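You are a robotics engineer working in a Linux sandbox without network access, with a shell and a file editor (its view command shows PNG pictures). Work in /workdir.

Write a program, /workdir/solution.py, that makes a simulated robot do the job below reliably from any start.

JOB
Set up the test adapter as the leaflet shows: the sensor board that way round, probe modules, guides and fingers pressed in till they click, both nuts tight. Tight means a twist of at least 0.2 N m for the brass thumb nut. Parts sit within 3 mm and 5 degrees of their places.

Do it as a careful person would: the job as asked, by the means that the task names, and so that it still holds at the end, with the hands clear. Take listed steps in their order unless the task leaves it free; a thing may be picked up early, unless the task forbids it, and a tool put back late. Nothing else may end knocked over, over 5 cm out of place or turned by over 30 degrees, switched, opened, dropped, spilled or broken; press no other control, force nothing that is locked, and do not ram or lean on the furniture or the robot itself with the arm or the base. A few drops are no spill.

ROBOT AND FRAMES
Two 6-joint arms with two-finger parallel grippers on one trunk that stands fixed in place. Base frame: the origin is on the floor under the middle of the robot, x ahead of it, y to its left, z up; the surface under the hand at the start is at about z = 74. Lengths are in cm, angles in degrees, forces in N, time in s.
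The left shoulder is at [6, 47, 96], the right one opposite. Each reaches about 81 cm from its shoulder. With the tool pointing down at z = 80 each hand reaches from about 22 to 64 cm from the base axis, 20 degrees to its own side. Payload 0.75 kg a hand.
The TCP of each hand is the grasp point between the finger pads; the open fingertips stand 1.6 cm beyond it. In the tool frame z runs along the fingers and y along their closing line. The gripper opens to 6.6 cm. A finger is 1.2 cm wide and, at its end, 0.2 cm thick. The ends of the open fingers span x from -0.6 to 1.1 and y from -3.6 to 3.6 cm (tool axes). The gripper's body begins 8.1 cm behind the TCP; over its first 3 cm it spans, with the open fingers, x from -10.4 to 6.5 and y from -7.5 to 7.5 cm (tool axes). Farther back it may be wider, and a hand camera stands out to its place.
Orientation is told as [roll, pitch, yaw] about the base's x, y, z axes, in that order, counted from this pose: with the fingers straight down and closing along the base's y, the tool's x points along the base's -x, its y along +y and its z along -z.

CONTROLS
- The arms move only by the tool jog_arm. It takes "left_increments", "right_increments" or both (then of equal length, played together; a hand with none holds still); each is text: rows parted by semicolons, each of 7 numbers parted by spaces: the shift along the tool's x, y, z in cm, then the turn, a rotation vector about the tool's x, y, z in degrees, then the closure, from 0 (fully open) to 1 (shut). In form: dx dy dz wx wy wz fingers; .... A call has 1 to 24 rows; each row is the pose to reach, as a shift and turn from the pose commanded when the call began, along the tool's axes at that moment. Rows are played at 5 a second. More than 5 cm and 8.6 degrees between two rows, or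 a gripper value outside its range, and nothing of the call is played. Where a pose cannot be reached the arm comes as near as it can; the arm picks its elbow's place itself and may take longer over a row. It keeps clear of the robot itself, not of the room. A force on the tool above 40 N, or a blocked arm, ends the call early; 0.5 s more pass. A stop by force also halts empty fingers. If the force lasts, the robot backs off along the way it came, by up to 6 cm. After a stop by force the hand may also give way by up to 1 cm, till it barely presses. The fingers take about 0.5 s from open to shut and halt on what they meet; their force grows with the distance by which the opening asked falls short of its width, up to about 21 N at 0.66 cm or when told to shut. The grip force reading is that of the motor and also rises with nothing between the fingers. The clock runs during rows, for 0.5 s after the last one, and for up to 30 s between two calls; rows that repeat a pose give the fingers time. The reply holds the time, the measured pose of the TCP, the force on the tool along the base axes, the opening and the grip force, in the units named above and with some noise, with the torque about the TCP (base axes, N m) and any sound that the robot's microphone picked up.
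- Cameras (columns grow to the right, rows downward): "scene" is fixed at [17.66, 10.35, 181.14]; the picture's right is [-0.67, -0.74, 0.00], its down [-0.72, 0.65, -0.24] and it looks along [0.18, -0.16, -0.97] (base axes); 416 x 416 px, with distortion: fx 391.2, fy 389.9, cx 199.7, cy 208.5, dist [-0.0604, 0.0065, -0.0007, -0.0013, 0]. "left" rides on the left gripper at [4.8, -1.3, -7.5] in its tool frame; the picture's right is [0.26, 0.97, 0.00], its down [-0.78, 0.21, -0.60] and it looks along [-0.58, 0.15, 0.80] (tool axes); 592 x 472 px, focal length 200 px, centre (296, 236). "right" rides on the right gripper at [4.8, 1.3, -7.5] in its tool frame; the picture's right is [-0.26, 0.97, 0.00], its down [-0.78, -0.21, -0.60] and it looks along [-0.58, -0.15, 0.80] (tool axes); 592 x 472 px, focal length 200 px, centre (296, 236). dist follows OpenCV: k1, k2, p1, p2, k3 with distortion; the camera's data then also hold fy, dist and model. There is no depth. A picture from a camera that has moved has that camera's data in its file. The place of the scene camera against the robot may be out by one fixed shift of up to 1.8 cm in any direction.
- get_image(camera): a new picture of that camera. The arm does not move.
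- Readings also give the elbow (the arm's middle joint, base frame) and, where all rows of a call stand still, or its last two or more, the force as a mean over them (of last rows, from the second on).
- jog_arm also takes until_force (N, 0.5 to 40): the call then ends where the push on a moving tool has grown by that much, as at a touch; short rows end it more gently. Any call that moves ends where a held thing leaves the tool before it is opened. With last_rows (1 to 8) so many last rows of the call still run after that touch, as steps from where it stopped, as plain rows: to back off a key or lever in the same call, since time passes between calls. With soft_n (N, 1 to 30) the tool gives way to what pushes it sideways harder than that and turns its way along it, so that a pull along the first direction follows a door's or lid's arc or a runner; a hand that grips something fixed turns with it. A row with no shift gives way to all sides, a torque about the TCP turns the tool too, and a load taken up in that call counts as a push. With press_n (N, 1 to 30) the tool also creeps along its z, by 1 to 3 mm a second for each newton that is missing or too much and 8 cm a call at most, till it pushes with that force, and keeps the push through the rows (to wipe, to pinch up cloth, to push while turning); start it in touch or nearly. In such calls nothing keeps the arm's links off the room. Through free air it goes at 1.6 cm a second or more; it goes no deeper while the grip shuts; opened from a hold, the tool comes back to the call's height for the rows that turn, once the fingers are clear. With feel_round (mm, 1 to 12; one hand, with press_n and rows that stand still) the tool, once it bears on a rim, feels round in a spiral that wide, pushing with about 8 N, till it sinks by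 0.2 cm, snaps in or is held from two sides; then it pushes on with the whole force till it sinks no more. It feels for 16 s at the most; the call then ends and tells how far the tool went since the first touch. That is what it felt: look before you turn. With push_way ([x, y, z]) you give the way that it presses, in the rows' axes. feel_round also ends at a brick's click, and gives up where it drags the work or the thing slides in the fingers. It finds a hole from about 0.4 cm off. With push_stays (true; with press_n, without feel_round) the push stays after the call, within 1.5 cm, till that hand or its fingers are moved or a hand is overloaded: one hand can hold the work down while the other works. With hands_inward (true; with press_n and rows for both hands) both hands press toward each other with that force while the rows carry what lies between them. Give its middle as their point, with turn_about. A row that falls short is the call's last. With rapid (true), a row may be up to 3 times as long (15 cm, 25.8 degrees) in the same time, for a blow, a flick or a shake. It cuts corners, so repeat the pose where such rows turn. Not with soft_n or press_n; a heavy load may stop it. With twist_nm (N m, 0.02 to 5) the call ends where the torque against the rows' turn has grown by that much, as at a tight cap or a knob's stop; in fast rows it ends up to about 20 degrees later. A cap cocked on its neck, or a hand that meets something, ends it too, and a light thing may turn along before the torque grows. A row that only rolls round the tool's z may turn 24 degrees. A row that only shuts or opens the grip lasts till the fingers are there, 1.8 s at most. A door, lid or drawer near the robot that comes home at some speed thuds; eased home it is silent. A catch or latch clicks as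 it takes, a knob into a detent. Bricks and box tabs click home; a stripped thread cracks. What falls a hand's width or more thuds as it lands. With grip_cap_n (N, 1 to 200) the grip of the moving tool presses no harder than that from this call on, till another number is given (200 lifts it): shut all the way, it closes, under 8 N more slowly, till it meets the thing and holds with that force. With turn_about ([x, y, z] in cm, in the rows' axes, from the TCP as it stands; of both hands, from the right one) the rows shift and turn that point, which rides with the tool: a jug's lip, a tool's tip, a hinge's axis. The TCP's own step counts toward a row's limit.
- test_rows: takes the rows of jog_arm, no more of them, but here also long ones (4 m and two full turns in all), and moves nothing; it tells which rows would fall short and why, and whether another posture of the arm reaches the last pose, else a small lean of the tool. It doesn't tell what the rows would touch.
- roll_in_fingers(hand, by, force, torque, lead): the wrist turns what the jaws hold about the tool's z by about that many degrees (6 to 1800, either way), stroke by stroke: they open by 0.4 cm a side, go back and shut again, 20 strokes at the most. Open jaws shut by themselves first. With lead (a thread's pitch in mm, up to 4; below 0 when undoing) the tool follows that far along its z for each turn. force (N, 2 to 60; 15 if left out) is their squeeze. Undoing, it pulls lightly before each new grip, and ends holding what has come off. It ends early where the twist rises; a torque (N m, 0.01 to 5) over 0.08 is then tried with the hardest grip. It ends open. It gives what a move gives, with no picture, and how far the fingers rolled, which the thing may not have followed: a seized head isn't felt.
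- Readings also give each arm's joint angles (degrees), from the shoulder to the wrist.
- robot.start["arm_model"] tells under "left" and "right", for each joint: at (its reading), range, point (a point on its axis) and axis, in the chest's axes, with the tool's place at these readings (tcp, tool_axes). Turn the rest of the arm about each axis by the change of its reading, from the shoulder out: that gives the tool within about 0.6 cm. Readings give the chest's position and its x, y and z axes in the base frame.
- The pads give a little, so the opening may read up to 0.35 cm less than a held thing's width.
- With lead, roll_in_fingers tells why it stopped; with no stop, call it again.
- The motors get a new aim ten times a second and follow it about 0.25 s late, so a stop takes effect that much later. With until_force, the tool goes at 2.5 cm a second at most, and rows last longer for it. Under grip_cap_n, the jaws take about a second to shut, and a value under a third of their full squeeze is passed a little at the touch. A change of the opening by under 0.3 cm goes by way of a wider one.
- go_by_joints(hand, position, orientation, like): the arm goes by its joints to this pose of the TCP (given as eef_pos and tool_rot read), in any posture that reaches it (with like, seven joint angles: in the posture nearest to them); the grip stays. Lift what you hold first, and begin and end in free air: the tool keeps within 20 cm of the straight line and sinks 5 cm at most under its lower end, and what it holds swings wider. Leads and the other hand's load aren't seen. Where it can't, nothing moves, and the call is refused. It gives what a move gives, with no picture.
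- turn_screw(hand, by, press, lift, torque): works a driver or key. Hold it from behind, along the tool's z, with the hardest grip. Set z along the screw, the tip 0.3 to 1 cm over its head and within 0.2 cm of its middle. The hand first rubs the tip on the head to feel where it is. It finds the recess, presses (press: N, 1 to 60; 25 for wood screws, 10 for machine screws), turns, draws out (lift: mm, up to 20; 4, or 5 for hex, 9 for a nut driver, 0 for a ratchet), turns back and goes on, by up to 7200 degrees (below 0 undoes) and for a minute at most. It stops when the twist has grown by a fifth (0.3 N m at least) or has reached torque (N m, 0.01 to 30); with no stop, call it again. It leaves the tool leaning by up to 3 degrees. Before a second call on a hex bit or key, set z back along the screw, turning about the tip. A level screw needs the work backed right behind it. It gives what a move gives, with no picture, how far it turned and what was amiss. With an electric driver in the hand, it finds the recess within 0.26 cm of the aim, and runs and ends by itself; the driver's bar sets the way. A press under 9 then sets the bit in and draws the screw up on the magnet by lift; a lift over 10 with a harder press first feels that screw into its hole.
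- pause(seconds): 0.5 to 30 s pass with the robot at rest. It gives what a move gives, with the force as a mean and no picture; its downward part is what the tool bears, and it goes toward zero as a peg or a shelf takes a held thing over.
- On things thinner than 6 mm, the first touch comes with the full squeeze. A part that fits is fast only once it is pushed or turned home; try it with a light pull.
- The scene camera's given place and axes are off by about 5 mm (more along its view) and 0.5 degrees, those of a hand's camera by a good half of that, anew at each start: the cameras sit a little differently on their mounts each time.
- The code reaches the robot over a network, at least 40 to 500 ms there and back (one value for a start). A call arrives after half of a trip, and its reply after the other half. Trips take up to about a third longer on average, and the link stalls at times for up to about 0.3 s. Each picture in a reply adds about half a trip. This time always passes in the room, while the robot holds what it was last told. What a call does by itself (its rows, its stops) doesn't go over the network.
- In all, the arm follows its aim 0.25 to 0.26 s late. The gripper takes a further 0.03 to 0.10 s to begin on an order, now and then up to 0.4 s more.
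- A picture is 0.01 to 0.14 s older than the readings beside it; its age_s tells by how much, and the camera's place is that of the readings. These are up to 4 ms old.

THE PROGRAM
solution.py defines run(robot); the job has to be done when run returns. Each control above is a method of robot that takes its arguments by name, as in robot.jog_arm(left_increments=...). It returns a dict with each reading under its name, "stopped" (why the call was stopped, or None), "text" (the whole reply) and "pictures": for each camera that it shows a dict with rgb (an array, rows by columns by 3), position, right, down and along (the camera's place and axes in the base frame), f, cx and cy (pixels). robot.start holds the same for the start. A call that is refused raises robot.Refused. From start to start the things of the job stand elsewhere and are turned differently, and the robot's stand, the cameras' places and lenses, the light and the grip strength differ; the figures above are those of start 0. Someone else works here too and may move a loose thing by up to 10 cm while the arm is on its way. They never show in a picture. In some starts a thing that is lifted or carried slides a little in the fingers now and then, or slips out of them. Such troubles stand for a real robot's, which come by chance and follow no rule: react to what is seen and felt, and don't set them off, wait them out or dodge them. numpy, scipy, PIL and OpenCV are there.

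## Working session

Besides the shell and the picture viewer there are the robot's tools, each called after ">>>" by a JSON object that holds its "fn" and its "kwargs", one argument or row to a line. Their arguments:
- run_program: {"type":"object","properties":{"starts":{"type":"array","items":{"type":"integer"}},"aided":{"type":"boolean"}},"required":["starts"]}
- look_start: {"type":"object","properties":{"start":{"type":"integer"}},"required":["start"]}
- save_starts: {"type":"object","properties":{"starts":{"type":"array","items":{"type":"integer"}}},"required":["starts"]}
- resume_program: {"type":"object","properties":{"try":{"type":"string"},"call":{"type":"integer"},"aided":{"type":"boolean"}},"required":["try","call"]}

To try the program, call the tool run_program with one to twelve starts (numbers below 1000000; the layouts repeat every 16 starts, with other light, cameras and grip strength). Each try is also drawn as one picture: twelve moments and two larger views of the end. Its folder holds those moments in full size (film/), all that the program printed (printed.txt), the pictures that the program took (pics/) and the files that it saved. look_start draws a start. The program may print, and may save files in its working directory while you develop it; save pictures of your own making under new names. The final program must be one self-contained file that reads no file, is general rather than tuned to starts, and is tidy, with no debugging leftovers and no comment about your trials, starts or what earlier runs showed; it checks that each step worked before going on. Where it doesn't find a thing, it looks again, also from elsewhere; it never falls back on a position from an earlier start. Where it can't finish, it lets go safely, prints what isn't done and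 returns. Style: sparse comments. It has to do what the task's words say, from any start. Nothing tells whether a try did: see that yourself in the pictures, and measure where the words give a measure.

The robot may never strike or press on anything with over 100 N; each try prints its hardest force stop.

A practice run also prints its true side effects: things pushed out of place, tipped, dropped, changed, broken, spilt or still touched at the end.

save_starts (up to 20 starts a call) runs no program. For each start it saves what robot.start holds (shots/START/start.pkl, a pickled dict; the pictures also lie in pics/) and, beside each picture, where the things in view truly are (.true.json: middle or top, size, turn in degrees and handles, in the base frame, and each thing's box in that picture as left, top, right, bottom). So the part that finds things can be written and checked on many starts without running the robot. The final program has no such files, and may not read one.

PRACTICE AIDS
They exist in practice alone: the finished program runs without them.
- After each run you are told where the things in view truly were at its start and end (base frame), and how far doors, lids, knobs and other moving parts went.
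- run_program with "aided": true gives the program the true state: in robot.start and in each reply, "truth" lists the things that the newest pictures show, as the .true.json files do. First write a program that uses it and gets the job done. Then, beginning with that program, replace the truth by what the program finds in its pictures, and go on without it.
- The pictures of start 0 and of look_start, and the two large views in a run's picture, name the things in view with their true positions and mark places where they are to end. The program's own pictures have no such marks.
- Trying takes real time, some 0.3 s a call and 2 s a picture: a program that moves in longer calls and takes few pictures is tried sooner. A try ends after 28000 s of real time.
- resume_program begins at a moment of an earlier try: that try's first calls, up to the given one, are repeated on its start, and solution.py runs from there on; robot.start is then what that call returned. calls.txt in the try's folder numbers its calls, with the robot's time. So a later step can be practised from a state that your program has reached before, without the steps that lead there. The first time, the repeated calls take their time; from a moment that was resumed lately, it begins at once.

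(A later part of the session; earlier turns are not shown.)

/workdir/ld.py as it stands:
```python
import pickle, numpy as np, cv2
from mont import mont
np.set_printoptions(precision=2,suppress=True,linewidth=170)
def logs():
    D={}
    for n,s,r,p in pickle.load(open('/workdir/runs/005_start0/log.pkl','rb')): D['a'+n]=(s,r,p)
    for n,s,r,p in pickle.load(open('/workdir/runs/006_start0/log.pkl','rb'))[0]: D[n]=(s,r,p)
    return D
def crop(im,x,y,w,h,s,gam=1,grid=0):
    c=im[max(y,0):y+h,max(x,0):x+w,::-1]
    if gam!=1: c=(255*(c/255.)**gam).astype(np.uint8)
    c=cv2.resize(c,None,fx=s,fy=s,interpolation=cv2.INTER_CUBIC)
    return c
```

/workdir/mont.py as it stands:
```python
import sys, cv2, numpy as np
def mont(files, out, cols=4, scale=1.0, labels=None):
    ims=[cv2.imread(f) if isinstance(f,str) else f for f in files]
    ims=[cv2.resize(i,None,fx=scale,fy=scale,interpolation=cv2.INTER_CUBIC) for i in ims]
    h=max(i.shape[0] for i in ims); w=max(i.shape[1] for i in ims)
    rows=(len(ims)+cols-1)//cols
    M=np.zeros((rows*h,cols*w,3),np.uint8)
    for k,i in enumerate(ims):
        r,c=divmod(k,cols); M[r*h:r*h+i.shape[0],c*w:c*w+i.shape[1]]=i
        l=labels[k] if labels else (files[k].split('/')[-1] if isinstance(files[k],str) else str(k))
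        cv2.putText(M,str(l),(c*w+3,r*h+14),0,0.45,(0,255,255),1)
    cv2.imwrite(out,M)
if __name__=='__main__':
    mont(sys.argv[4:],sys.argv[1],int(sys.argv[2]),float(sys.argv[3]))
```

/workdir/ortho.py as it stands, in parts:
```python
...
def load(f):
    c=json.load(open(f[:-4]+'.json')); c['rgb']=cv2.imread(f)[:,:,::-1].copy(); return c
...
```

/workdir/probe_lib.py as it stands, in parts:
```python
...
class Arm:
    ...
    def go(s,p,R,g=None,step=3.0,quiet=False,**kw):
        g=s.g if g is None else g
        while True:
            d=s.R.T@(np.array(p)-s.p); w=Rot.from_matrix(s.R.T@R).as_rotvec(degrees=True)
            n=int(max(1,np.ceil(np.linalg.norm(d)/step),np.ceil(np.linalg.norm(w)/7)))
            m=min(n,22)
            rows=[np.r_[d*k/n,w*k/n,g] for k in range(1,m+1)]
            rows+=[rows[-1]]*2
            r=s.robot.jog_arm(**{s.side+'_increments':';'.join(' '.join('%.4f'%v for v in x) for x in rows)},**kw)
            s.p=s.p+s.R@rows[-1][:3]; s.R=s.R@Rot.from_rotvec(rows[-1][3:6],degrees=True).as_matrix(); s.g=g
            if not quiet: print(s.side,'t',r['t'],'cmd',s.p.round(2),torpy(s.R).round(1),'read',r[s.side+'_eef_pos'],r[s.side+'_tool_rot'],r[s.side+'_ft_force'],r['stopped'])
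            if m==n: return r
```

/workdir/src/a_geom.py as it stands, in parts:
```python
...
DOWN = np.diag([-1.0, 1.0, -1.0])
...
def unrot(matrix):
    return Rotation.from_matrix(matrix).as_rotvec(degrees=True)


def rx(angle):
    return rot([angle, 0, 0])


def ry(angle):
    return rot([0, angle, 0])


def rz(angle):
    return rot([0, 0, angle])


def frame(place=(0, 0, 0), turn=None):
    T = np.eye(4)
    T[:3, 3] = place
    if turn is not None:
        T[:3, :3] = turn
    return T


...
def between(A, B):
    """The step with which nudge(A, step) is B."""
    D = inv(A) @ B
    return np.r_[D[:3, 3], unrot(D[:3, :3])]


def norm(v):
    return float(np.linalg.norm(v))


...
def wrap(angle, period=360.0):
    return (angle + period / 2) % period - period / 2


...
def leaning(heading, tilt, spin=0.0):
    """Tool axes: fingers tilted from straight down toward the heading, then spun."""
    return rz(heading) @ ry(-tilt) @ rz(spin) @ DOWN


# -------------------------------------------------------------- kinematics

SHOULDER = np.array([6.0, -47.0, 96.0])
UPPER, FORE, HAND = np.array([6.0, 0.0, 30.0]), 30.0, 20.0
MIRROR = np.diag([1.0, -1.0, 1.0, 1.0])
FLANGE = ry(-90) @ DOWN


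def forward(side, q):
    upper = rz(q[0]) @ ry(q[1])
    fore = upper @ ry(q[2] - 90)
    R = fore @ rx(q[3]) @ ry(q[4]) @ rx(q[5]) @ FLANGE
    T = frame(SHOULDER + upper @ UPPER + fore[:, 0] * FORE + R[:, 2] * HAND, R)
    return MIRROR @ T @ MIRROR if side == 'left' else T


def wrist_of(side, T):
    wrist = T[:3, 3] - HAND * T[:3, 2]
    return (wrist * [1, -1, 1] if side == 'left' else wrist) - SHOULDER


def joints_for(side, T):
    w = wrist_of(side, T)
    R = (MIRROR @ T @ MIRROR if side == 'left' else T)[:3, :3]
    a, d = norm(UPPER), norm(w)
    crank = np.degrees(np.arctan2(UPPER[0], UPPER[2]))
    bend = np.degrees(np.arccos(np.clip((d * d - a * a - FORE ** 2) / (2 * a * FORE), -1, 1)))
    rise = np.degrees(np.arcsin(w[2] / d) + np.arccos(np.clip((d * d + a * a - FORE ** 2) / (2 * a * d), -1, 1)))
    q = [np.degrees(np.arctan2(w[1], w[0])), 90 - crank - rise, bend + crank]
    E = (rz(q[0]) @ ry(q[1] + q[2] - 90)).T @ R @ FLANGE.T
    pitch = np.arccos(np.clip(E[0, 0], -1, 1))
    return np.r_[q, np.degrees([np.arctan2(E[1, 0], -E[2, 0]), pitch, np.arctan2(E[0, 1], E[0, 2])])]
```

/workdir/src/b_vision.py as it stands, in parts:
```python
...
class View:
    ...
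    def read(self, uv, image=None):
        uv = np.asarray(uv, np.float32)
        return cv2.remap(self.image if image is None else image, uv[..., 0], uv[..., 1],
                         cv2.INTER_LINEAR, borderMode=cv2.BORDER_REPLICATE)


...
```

View /workdir/v/a.png

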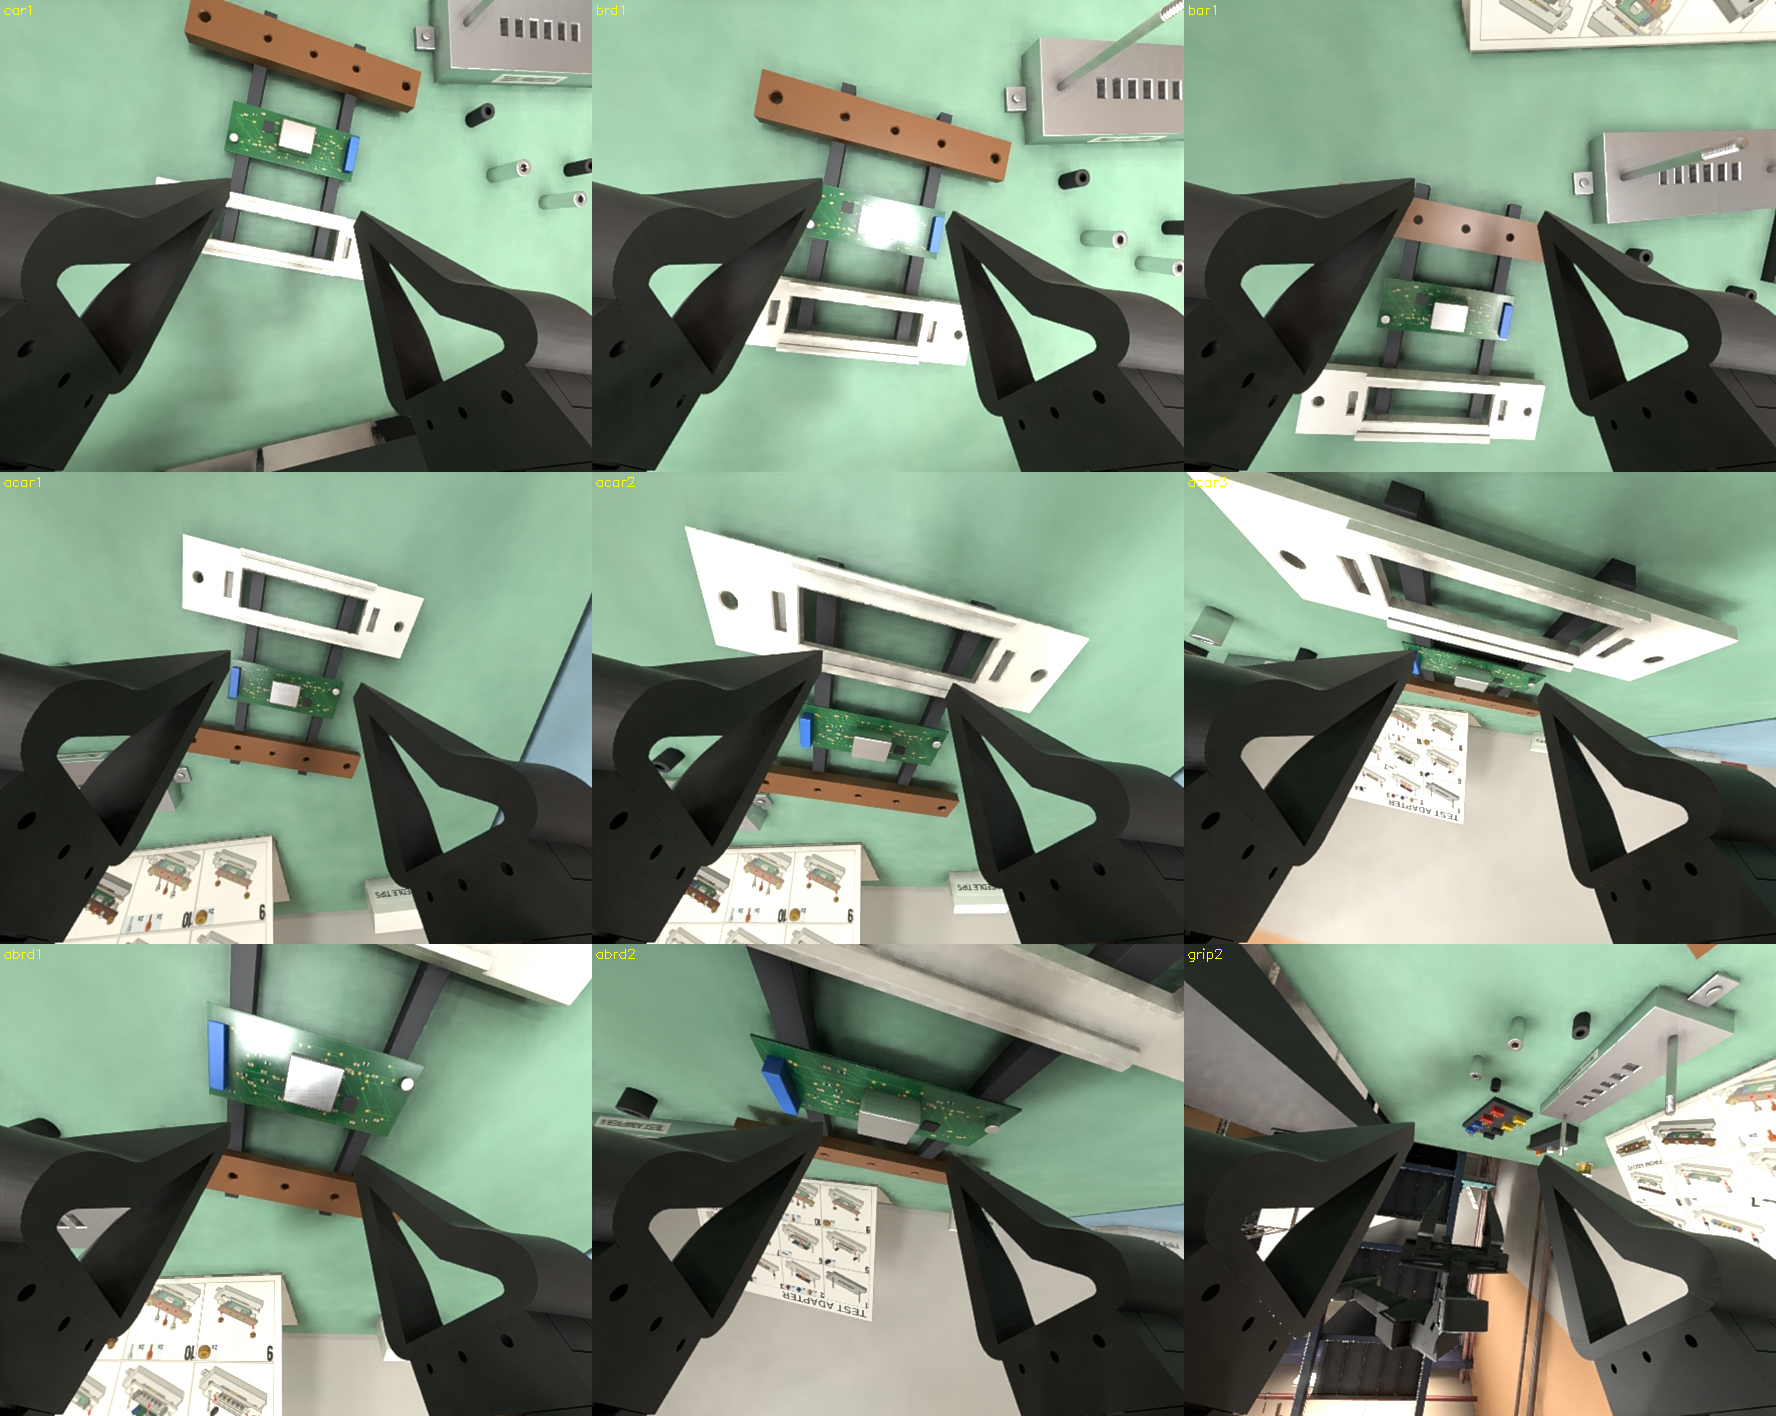

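View /workdir/v/b.png

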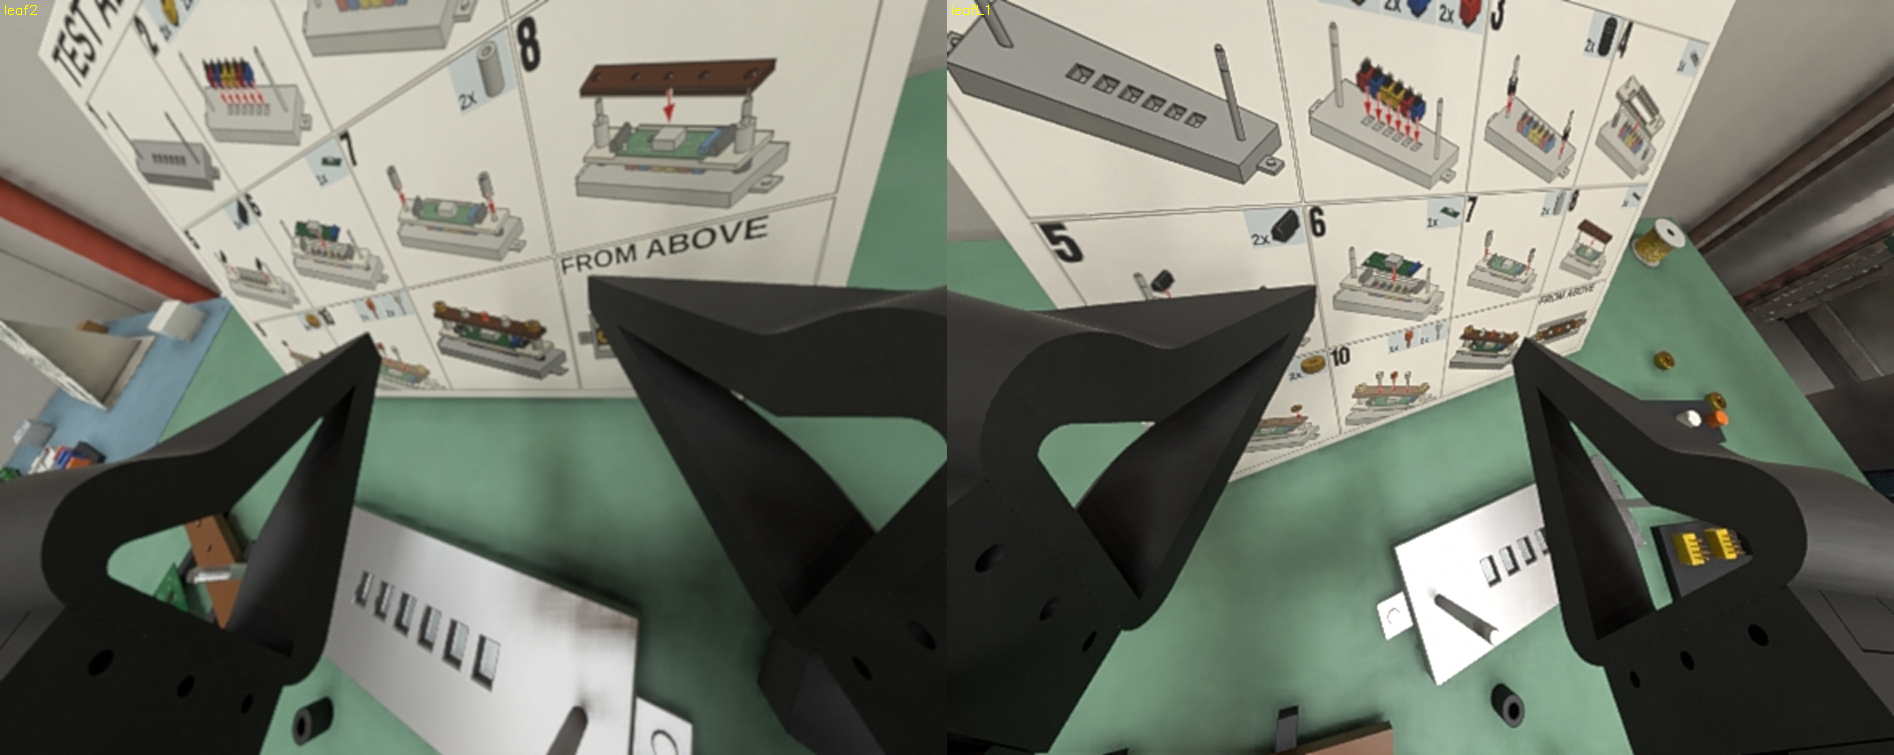

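```bash
cd /workdir
python3 - <<'E'
import json,glob,pickle,numpy as np
np.set_printoptions(precision=2,suppress=True,linewidth=200)
for s in range(16):
    T={}
    for c in ('scene','left','right'):
        d=json.load(open(f'shots/{s}/pics/000_{c}.true.json'))
        for x in (d if isinstance(d,list) else d.get('things',d)): T[(x['name'],tuple(x['centre']))]=x
    def g(n): return ' '.join('(%.0f,%.0f)'%tuple(x['centre'][:2]) for (k,_),x in T.items() if n in k)
    def y(n): return [x['yaw'] for (k,_),x in T.items() if n in k][:1]
    print(s,'z0',min(x['foot_top_z'][0] for x in T.values()),'car',g('carrier'),'bar',g('bridge'),y('bridge'),'red',g('red'),y('red'),'gd',g('guide'),'nut',g('nut'),'sh',g('short'),'tall',g('tall'),'other',{k for k,_ in T if not any(w in k for w in('carrier','bridge','module','guide','nut','sleeve','sensor'))})
S=pickle.load(open('shots/3/start.pkl','rb'))
print(S['arm_model']['right'])
print({k:v for k,v in S.items() if k not in('pictures','arm_model','text')})
E
python3 mont.py v/a.png 4 1 runs/003_start0/pics/004_scene.png $(for k in 1 2 3 4 5 6 7; do ls runs/004_start$k/pics/*_scene.png | tail -1; done)
```

```text
0 z0 74.0 car (39,26) bar (55,22) [-106.0] red (46,-19) (45,-23) [-107.0] gd (49,-30) (48,-34) nut (63,-40) sh (44,-12) (50,2) tall (44,-0) (40,-8) other set()
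1 z0 74.0 car (42,26) bar (58,32) [-72.0] red (48,-26) (46,-30) [-124.0] gd (48,-38) (45,-42) nut (64,-37) sh (43,-0) (50,-2) tall (44,4) (44,-13) other set()
2 z0 74.0 car (40,23) bar (54,32) [-61.0] red (40,-22) (38,-26) [-111.0] gd (42,-33) (40,-37) nut (56,-32) sh (50,-12) (46,6) tall (40,-3) (57,-21) other set()
3 z0 74.0 car (48,32) bar (64,28) [-107.0] red (46,-27) (45,-32) [-94.0] gd (51,-37) (50,-42) nut (71,-36) sh (43,-10) (44,-4) tall (51,-0) (39,-6) other set()
4 z0 74.0 car (50,26) bar (67,24) [-98.0] red (42,-20) (40,-24) [-118.0] gd (42,-31) (40,-36) nut (58,-29) sh (46,4) (50,-9) tall (58,12) (44,-14) other set()
5 z0 74.0 car (43,24) bar (60,22) [-97.0] red (44,-22) (42,-26) [-119.0] gd (44,-33) (42,-37) nut (68,-37) sh (50,1) (45,-0) tall (52,9) (47,-13) other set()
6 z0 74.0 car (54,29) bar (71,29) [-88.0] red (44,-22) (45,-27) [-73.0] gd (52,-30) (54,-34) nut (73,-34) sh (43,2) (50,-2) tall (48,7) (40,-5) other set()
7 z0 74.0 car (59,24) bar (73,34) [-57.0] red (47,-24) (44,-27) [-127.0] gd (46,-35) (43,-38) nut (59,-27) sh (49,-12) (49,6) tall (42,-9) (48,-18) other set()
8 z0 74.0 car (46,32) bar (60,22) [-125.0] red (43,-25) (41,-30) [-115.0] gd (44,-36) (42,-41) nut (70,-42) sh (45,-13) (52,-18) tall (42,-3) (47,-19) other set()
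9 z0 74.0 car (49,18) bar (65,23) [-74.0] red (43,-20) (40,-24) [-124.0] gd (42,-31) (40,-35) nut (57,-31) sh (46,-11) (46,3) tall (51,3) (57,-21) other set()
10 z0 74.0 car (40,25) bar (56,27) [-84.0] red (37,-28) (40,-32) [-59.0] gd (47,-33) (50,-38) nut (75,-31) sh (54,11) (54,-19) tall (47,8) (51,-2) other set()
11 z0 74.0 car (36,29) bar (52,24) [-109.0] red (44,-28) (45,-33) [-75.0] gd (52,-36) (53,-41) nut (70,-38) sh (47,-0) (48,-12) tall (50,7) (42,-14) other set()
12 z0 74.0 car (38,23) bar (54,30) [-65.0] red (36,-25) (38,-29) [-68.0] gd (45,-31) (46,-36) nut (76,-38) sh (50,-7) (50,0) tall (42,6) (39,-2) other set()
13 z0 74.0 car (47,31) bar (64,30) [-94.0] red (34,-28) (37,-32) [-55.0] gd (44,-33) (47,-37) nut (64,-38) sh (46,1) (48,-4) tall (46,8) (50,-12) other set()
14 z0 74.0 car (43,19) bar (58,26) [-66.0] red (36,-29) (38,-33) [-58.0] gd (46,-34) (48,-38) nut (63,-38) sh (44,-1) (49,-13) tall (43,-5) (47,-18) other set()
15 z0 74.0 car (41,30) bar (54,20) [-127.0] red (47,-19) (45,-23) [-122.0] gd (47,-30) (45,-35) nut (67,-41) sh (43,-2) (47,-6) tall (42,4) (51,-3) other set()
{'at': [38.77, -0.02, 0.0, 84.02, -0.08, 96.88, 38.61], 'range': [[-175.0, 175.0], [-104.0, 70.0], [0.0, 0.0], [2.0, 178.0], [-175.0, 175.0], [-105.0, 126.0], [-175.0, 175.0]], 'point': [[6.0, -47.0, -4.8], [6.0, -47.0, 0.0], [6.0, -47.0, 0.0], [10.63, -43.28, 30.0], [26.14, -30.82, 32.1], [33.89, -24.6, 33.14], [33.78, -24.71, 22.67]], 'axis': [[0.0, 0.0, 1.0], [-0.6262, 0.7797, 0.0], [0.0, 0.0, 0.0], [-0.6262, 0.7797, 0.0], [0.7754, 0.6228, 0.1046], [-0.6261, 0.7798, -0.0015], [-0.0109, -0.0106, -0.9999]], 'slides': [False, False, False, False, False, False, False], 'tcp': [33.68, -24.81, 13.17], 'tool_axes': [[-0.9999, -0.0018, 0.0102], [-0.0019, 0.9999, -0.0106], [-0.0101,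 -0.0106, -0.9999]]}
{'stopped': None, 't': 0.0, 'left_eef_pos': [35.16, 1.25, 99.48], 'left_tool_rot': [0.9, 0.5, -0.3], 'left_ft_force': [-0.5, 1.3, -0.7], 'left_moment': [-0.05, -0.03, 0.01], 'left_width': 6.64, 'left_gripper_force': 0.1, 'left_joint angles': [57.5, 44.5, 0.0, 33.4, 0.0, 103.1, 57.1], 'left_elbow': [19.57, 25.88, 113.3], 'right_eef_pos': [33.69, -24.81, 109.17], 'right_tool_rot': [-0.6, 0.6, 0.1], 'right_ft_force': [0.2, 0.0, -0.2], 'right_moment': [0.02, 0.03, 0.01], 'right_width': 6.6, 'right_gripper_force': 0.0, 'right_joint angles': [38.8, 0.0, 0.0, 84.0, -0.1, 96.9, 38.6], 'right_elbow': [10.7, -43.26, 126.06], 'chest position': [-0.0, -0.01, 96.01], 'chest axes': [[1.0, -0.0002, 0.0], [0.0002, 1.0, 0.0], [0.0, 0.0, 1.0]]}
```

View /workdir/v/a.png

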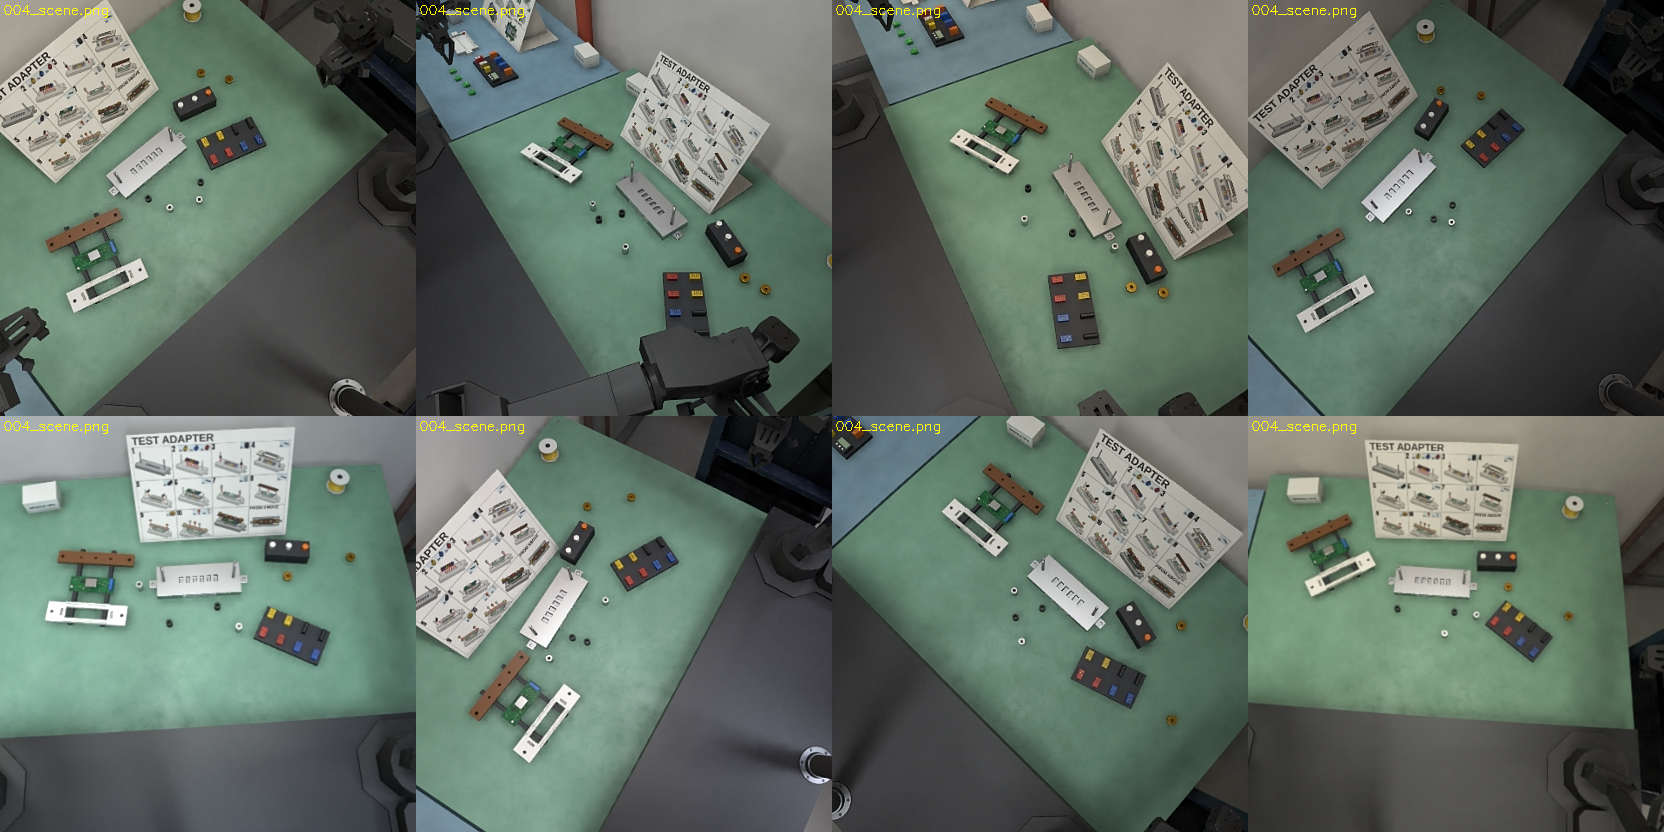

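```bash
cd /workdir && python3 - <<'E'
import re
s=open('src/a_geom.py').read()
i=s.index('# -------------------------------------------------------------- kinematics')
s=s[:i]+'''# -------------------------------------------------------------- kinematics

SHOULDER = np.array([6.0, -47.0, 96.0])
UPPER, FORE, HAND = np.array([5.955, 0.0, 30.0]), 30.0, 19.98
MIRROR = np.diag([1.0, -1.0, 1.0, 1.0])
FLANGE = ry(-90) @ DOWN


def sided(side, T):
    return MIRROR @ T @ MIRROR if side == 'left' else T


def forward(side, q):
    upper = rz(q[0]) @ ry(q[1])
    fore = upper @ ry(q[2] - 90)
    R = fore @ rx(q[3]) @ ry(q[4]) @ rx(q[5]) @ FLANGE
    return sided(side, frame(SHOULDER + upper @ UPPER + fore[:, 0] * FORE + R[:, 2] * HAND, R))


def jacobian(side, q):
    """The tool's shift (cm) and turn (degrees) along the base's axes, per degree of each joint."""
    T = forward(side, q)
    moved = [forward(side, q + 0.01 * e) for e in np.eye(6)]
    return np.array([np.r_[M[:3, 3] - T[:3, 3], unrot(M[:3, :3] @ T[:3, :3].T)] for M in moved]).T / 0.01


def wrist_of(side, T):
    T = sided(side, T)
    return T[:3, 3] - HAND * T[:3, 2] - SHOULDER


def arm_joints(w):
    """Waist, shoulder and elbow for a place of the wrist, told from the shoulder."""
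    a, d = norm(UPPER), norm(w)
    crank = np.degrees(np.arctan2(UPPER[0], UPPER[2]))
    bend = np.degrees(np.arccos(np.clip((d * d - a * a - FORE ** 2) / (2 * a * FORE), -1, 1)))
    rise = np.degrees(np.arcsin(w[2] / d) + np.arccos(np.clip((d * d + a * a - FORE ** 2) / (2 * a * d), -1, 1)))
    return np.array([np.degrees(np.arctan2(w[1], w[0])), 90 - crank - rise, bend + crank])


def joints_for(side, T, near=None):
    """Joint angles for a pose: the wrist nearest to near, or else with the least forearm roll."""
    q = arm_joints(wrist_of(side, T))
    E = (rz(q[0]) @ ry(q[1] + q[2] - 90)).T @ sided(side, T)[:3, :3] @ FLANGE.T
    w = np.degrees([np.arctan2(E[1, 0], -E[2, 0]), np.arccos(np.clip(E[0, 0], -1, 1)), np.arctan2(E[0, 1], E[0, 2])])
    other = wrap(w * [1, -1, 1] + [180, 0, 180])
    if near is None:
        return np.r_[q, w if abs(w[0]) < 115 else other]
    return np.r_[q, min((w, other), key=lambda v: norm(v - near[3:]))]
'''
open('src/a_geom.py','w').write(s)
E
cat > solution.py <<'E'
import glob,pickle,time
for _f in sorted(glob.glob('/workdir/src/[ab]_*.py')): exec(compile(open(_f).read(),_f,'exec'))
np.set_printoptions(precision=2,suppress=True,linewidth=170)
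def rpy(T): return Rotation.from_matrix(T[:3,:3]@DOWN).as_euler('xyz',degrees=True)
def run(robot):
    log=[]; aim={}; grip={'left':0,'right':0}; pics=[]
    def rec(tag,r):
        log.append((tag,{k:v.copy() for k,v in aim.items()},{k:v for k,v in r.items() if k not in('pictures','truth')})); return r
    def goj(side,T,show=False):
        q=joints_for(side,T); t=time.time()
        try: r=robot.go_by_joints(hand=side,position=list(T[:3,3]),orientation=list(rpy(T)),like=list(np.insert(q,2,0)))
        except robot.Refused as e: print('refused',side,T[:3,3],q,e); return
        aim[side]=q; rec('goj',r)
        if show: print(side,'t',r['t'],'wall %.1f'%(time.time()-t),q,q-np.delete(r[side+'_joint angles'],2),r['stopped'],r['text'][:150].replace('\n','|'))
    def jog(tag,paths):
        kw={}
        for s,path in paths.items():
            A=forward(s,aim[s]); kw[s+'_increments']=';'.join(' '.join('%.4f'%v for v in np.r_[between(A,forward(s,q)),grip[s]]) for q in path); aim[s]=path[-1]
        r=rec(tag,robot.jog_arm(**kw))
        if 'reach' in r['text'] or r['stopped']: print(tag,r['text'][:300])
        return r
    def pic(tag,side):
        pics.append((tag,side,log[-1][2],robot.get_image(camera=side)['pictures'][side]))
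    M=lambda T: sided('left',T)
    rng=np.random.default_rng(0)
    P=frame((35,-22,100),leaning(30,10))
    goj('left',M(P),1); goj('right',P,1)
    if int(robot.start['left_eef_pos'][0]*100)%2==int(34.45*100)%2 or True:
        for g in (0,0.3,0.55,0.75,0.9,1):
            grip['left']=grip['right']=g
            jog('grip',{s:[aim[s]]*4 for s in aim}); pic('g%g'%g,'left'); pic('g%g'%g,'right')
    poses=[frame((58,-15,92),leaning(0,45)),frame((45,-30,88),leaning(-30,48)),frame((58,-13,95),leaning(90,30)),frame((33,-14,84),leaning(45,10)),frame((70,-35,86),leaning(10,30)),frame((42,-25,86),leaning(20,50))]
    for P in poses:
        goj('left',M(P),1); goj('right',P,1)
        q0={s:aim[s].copy() for s in aim}; band=np.array([.3,1.1,.6,.3,.3,.3])
        for k in range(8):
            paths={}
            for s in aim:
                sg=rng.choice([-1,1],6); qa=q0[s]-sg*band*1.6; qb=q0[s]+sg*band*1.2
                paths[s]=[(aim[s]+qa)/2,qa,qa,qa,(qa+qb)/2,qb]; q0[s+'sg']=sg
            jog('edge',paths)
            if k%2:
                for j in range(2): jog('small',{s:[aim[s]+q0[s+'sg']*rng.uniform(0.05,0.3,6)] for s in aim})
    q=aim['right'].copy(); print(q)
    path=[q+np.array([0,0,0,0,-np.sign(q[4])*5.0*k,0]) for k in range(1,int(abs(q[4])/5)+5)] if q[4]>0 else [q+np.array([0,-2.*k,0,0,5.0*k,0]) for k in range(1,int(abs(q[4])/5)+5)]
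    r=jog('sing',{'right':path[:24]}); print(aim['right'],r['right_joint angles'])
    pickle.dump((log,pics),open('log.pkl','wb'))
E
python3 -c "
from dev import *
for P in [frame((58,-15,92),leaning(0,45)),frame((45,-30,88),leaning(-30,48)),frame((58,-13,95),leaning(90,30)),frame((33,-14,84),leaning(45,10)),frame((70,-35,86),leaning(10,30)),frame((42,-25,86),leaning(20,50))]: print(joints_for('right',P))"
```

```text
[ 40.2   34.23  77.94 -45.34  39.91  68.68]
[ 43.05  17.64 117.91 -66.17  51.   120.46]
[ 24.78  52.38  32.44  27.25  82.5  -65.78]
[ 51.22  19.55 108.77  -1.62  41.75   7.33]
[10.73 48.08 58.   -0.53 43.92  1.01]
[ 37.79  10.92 137.24  39.85 -21.43 -26.18]
```

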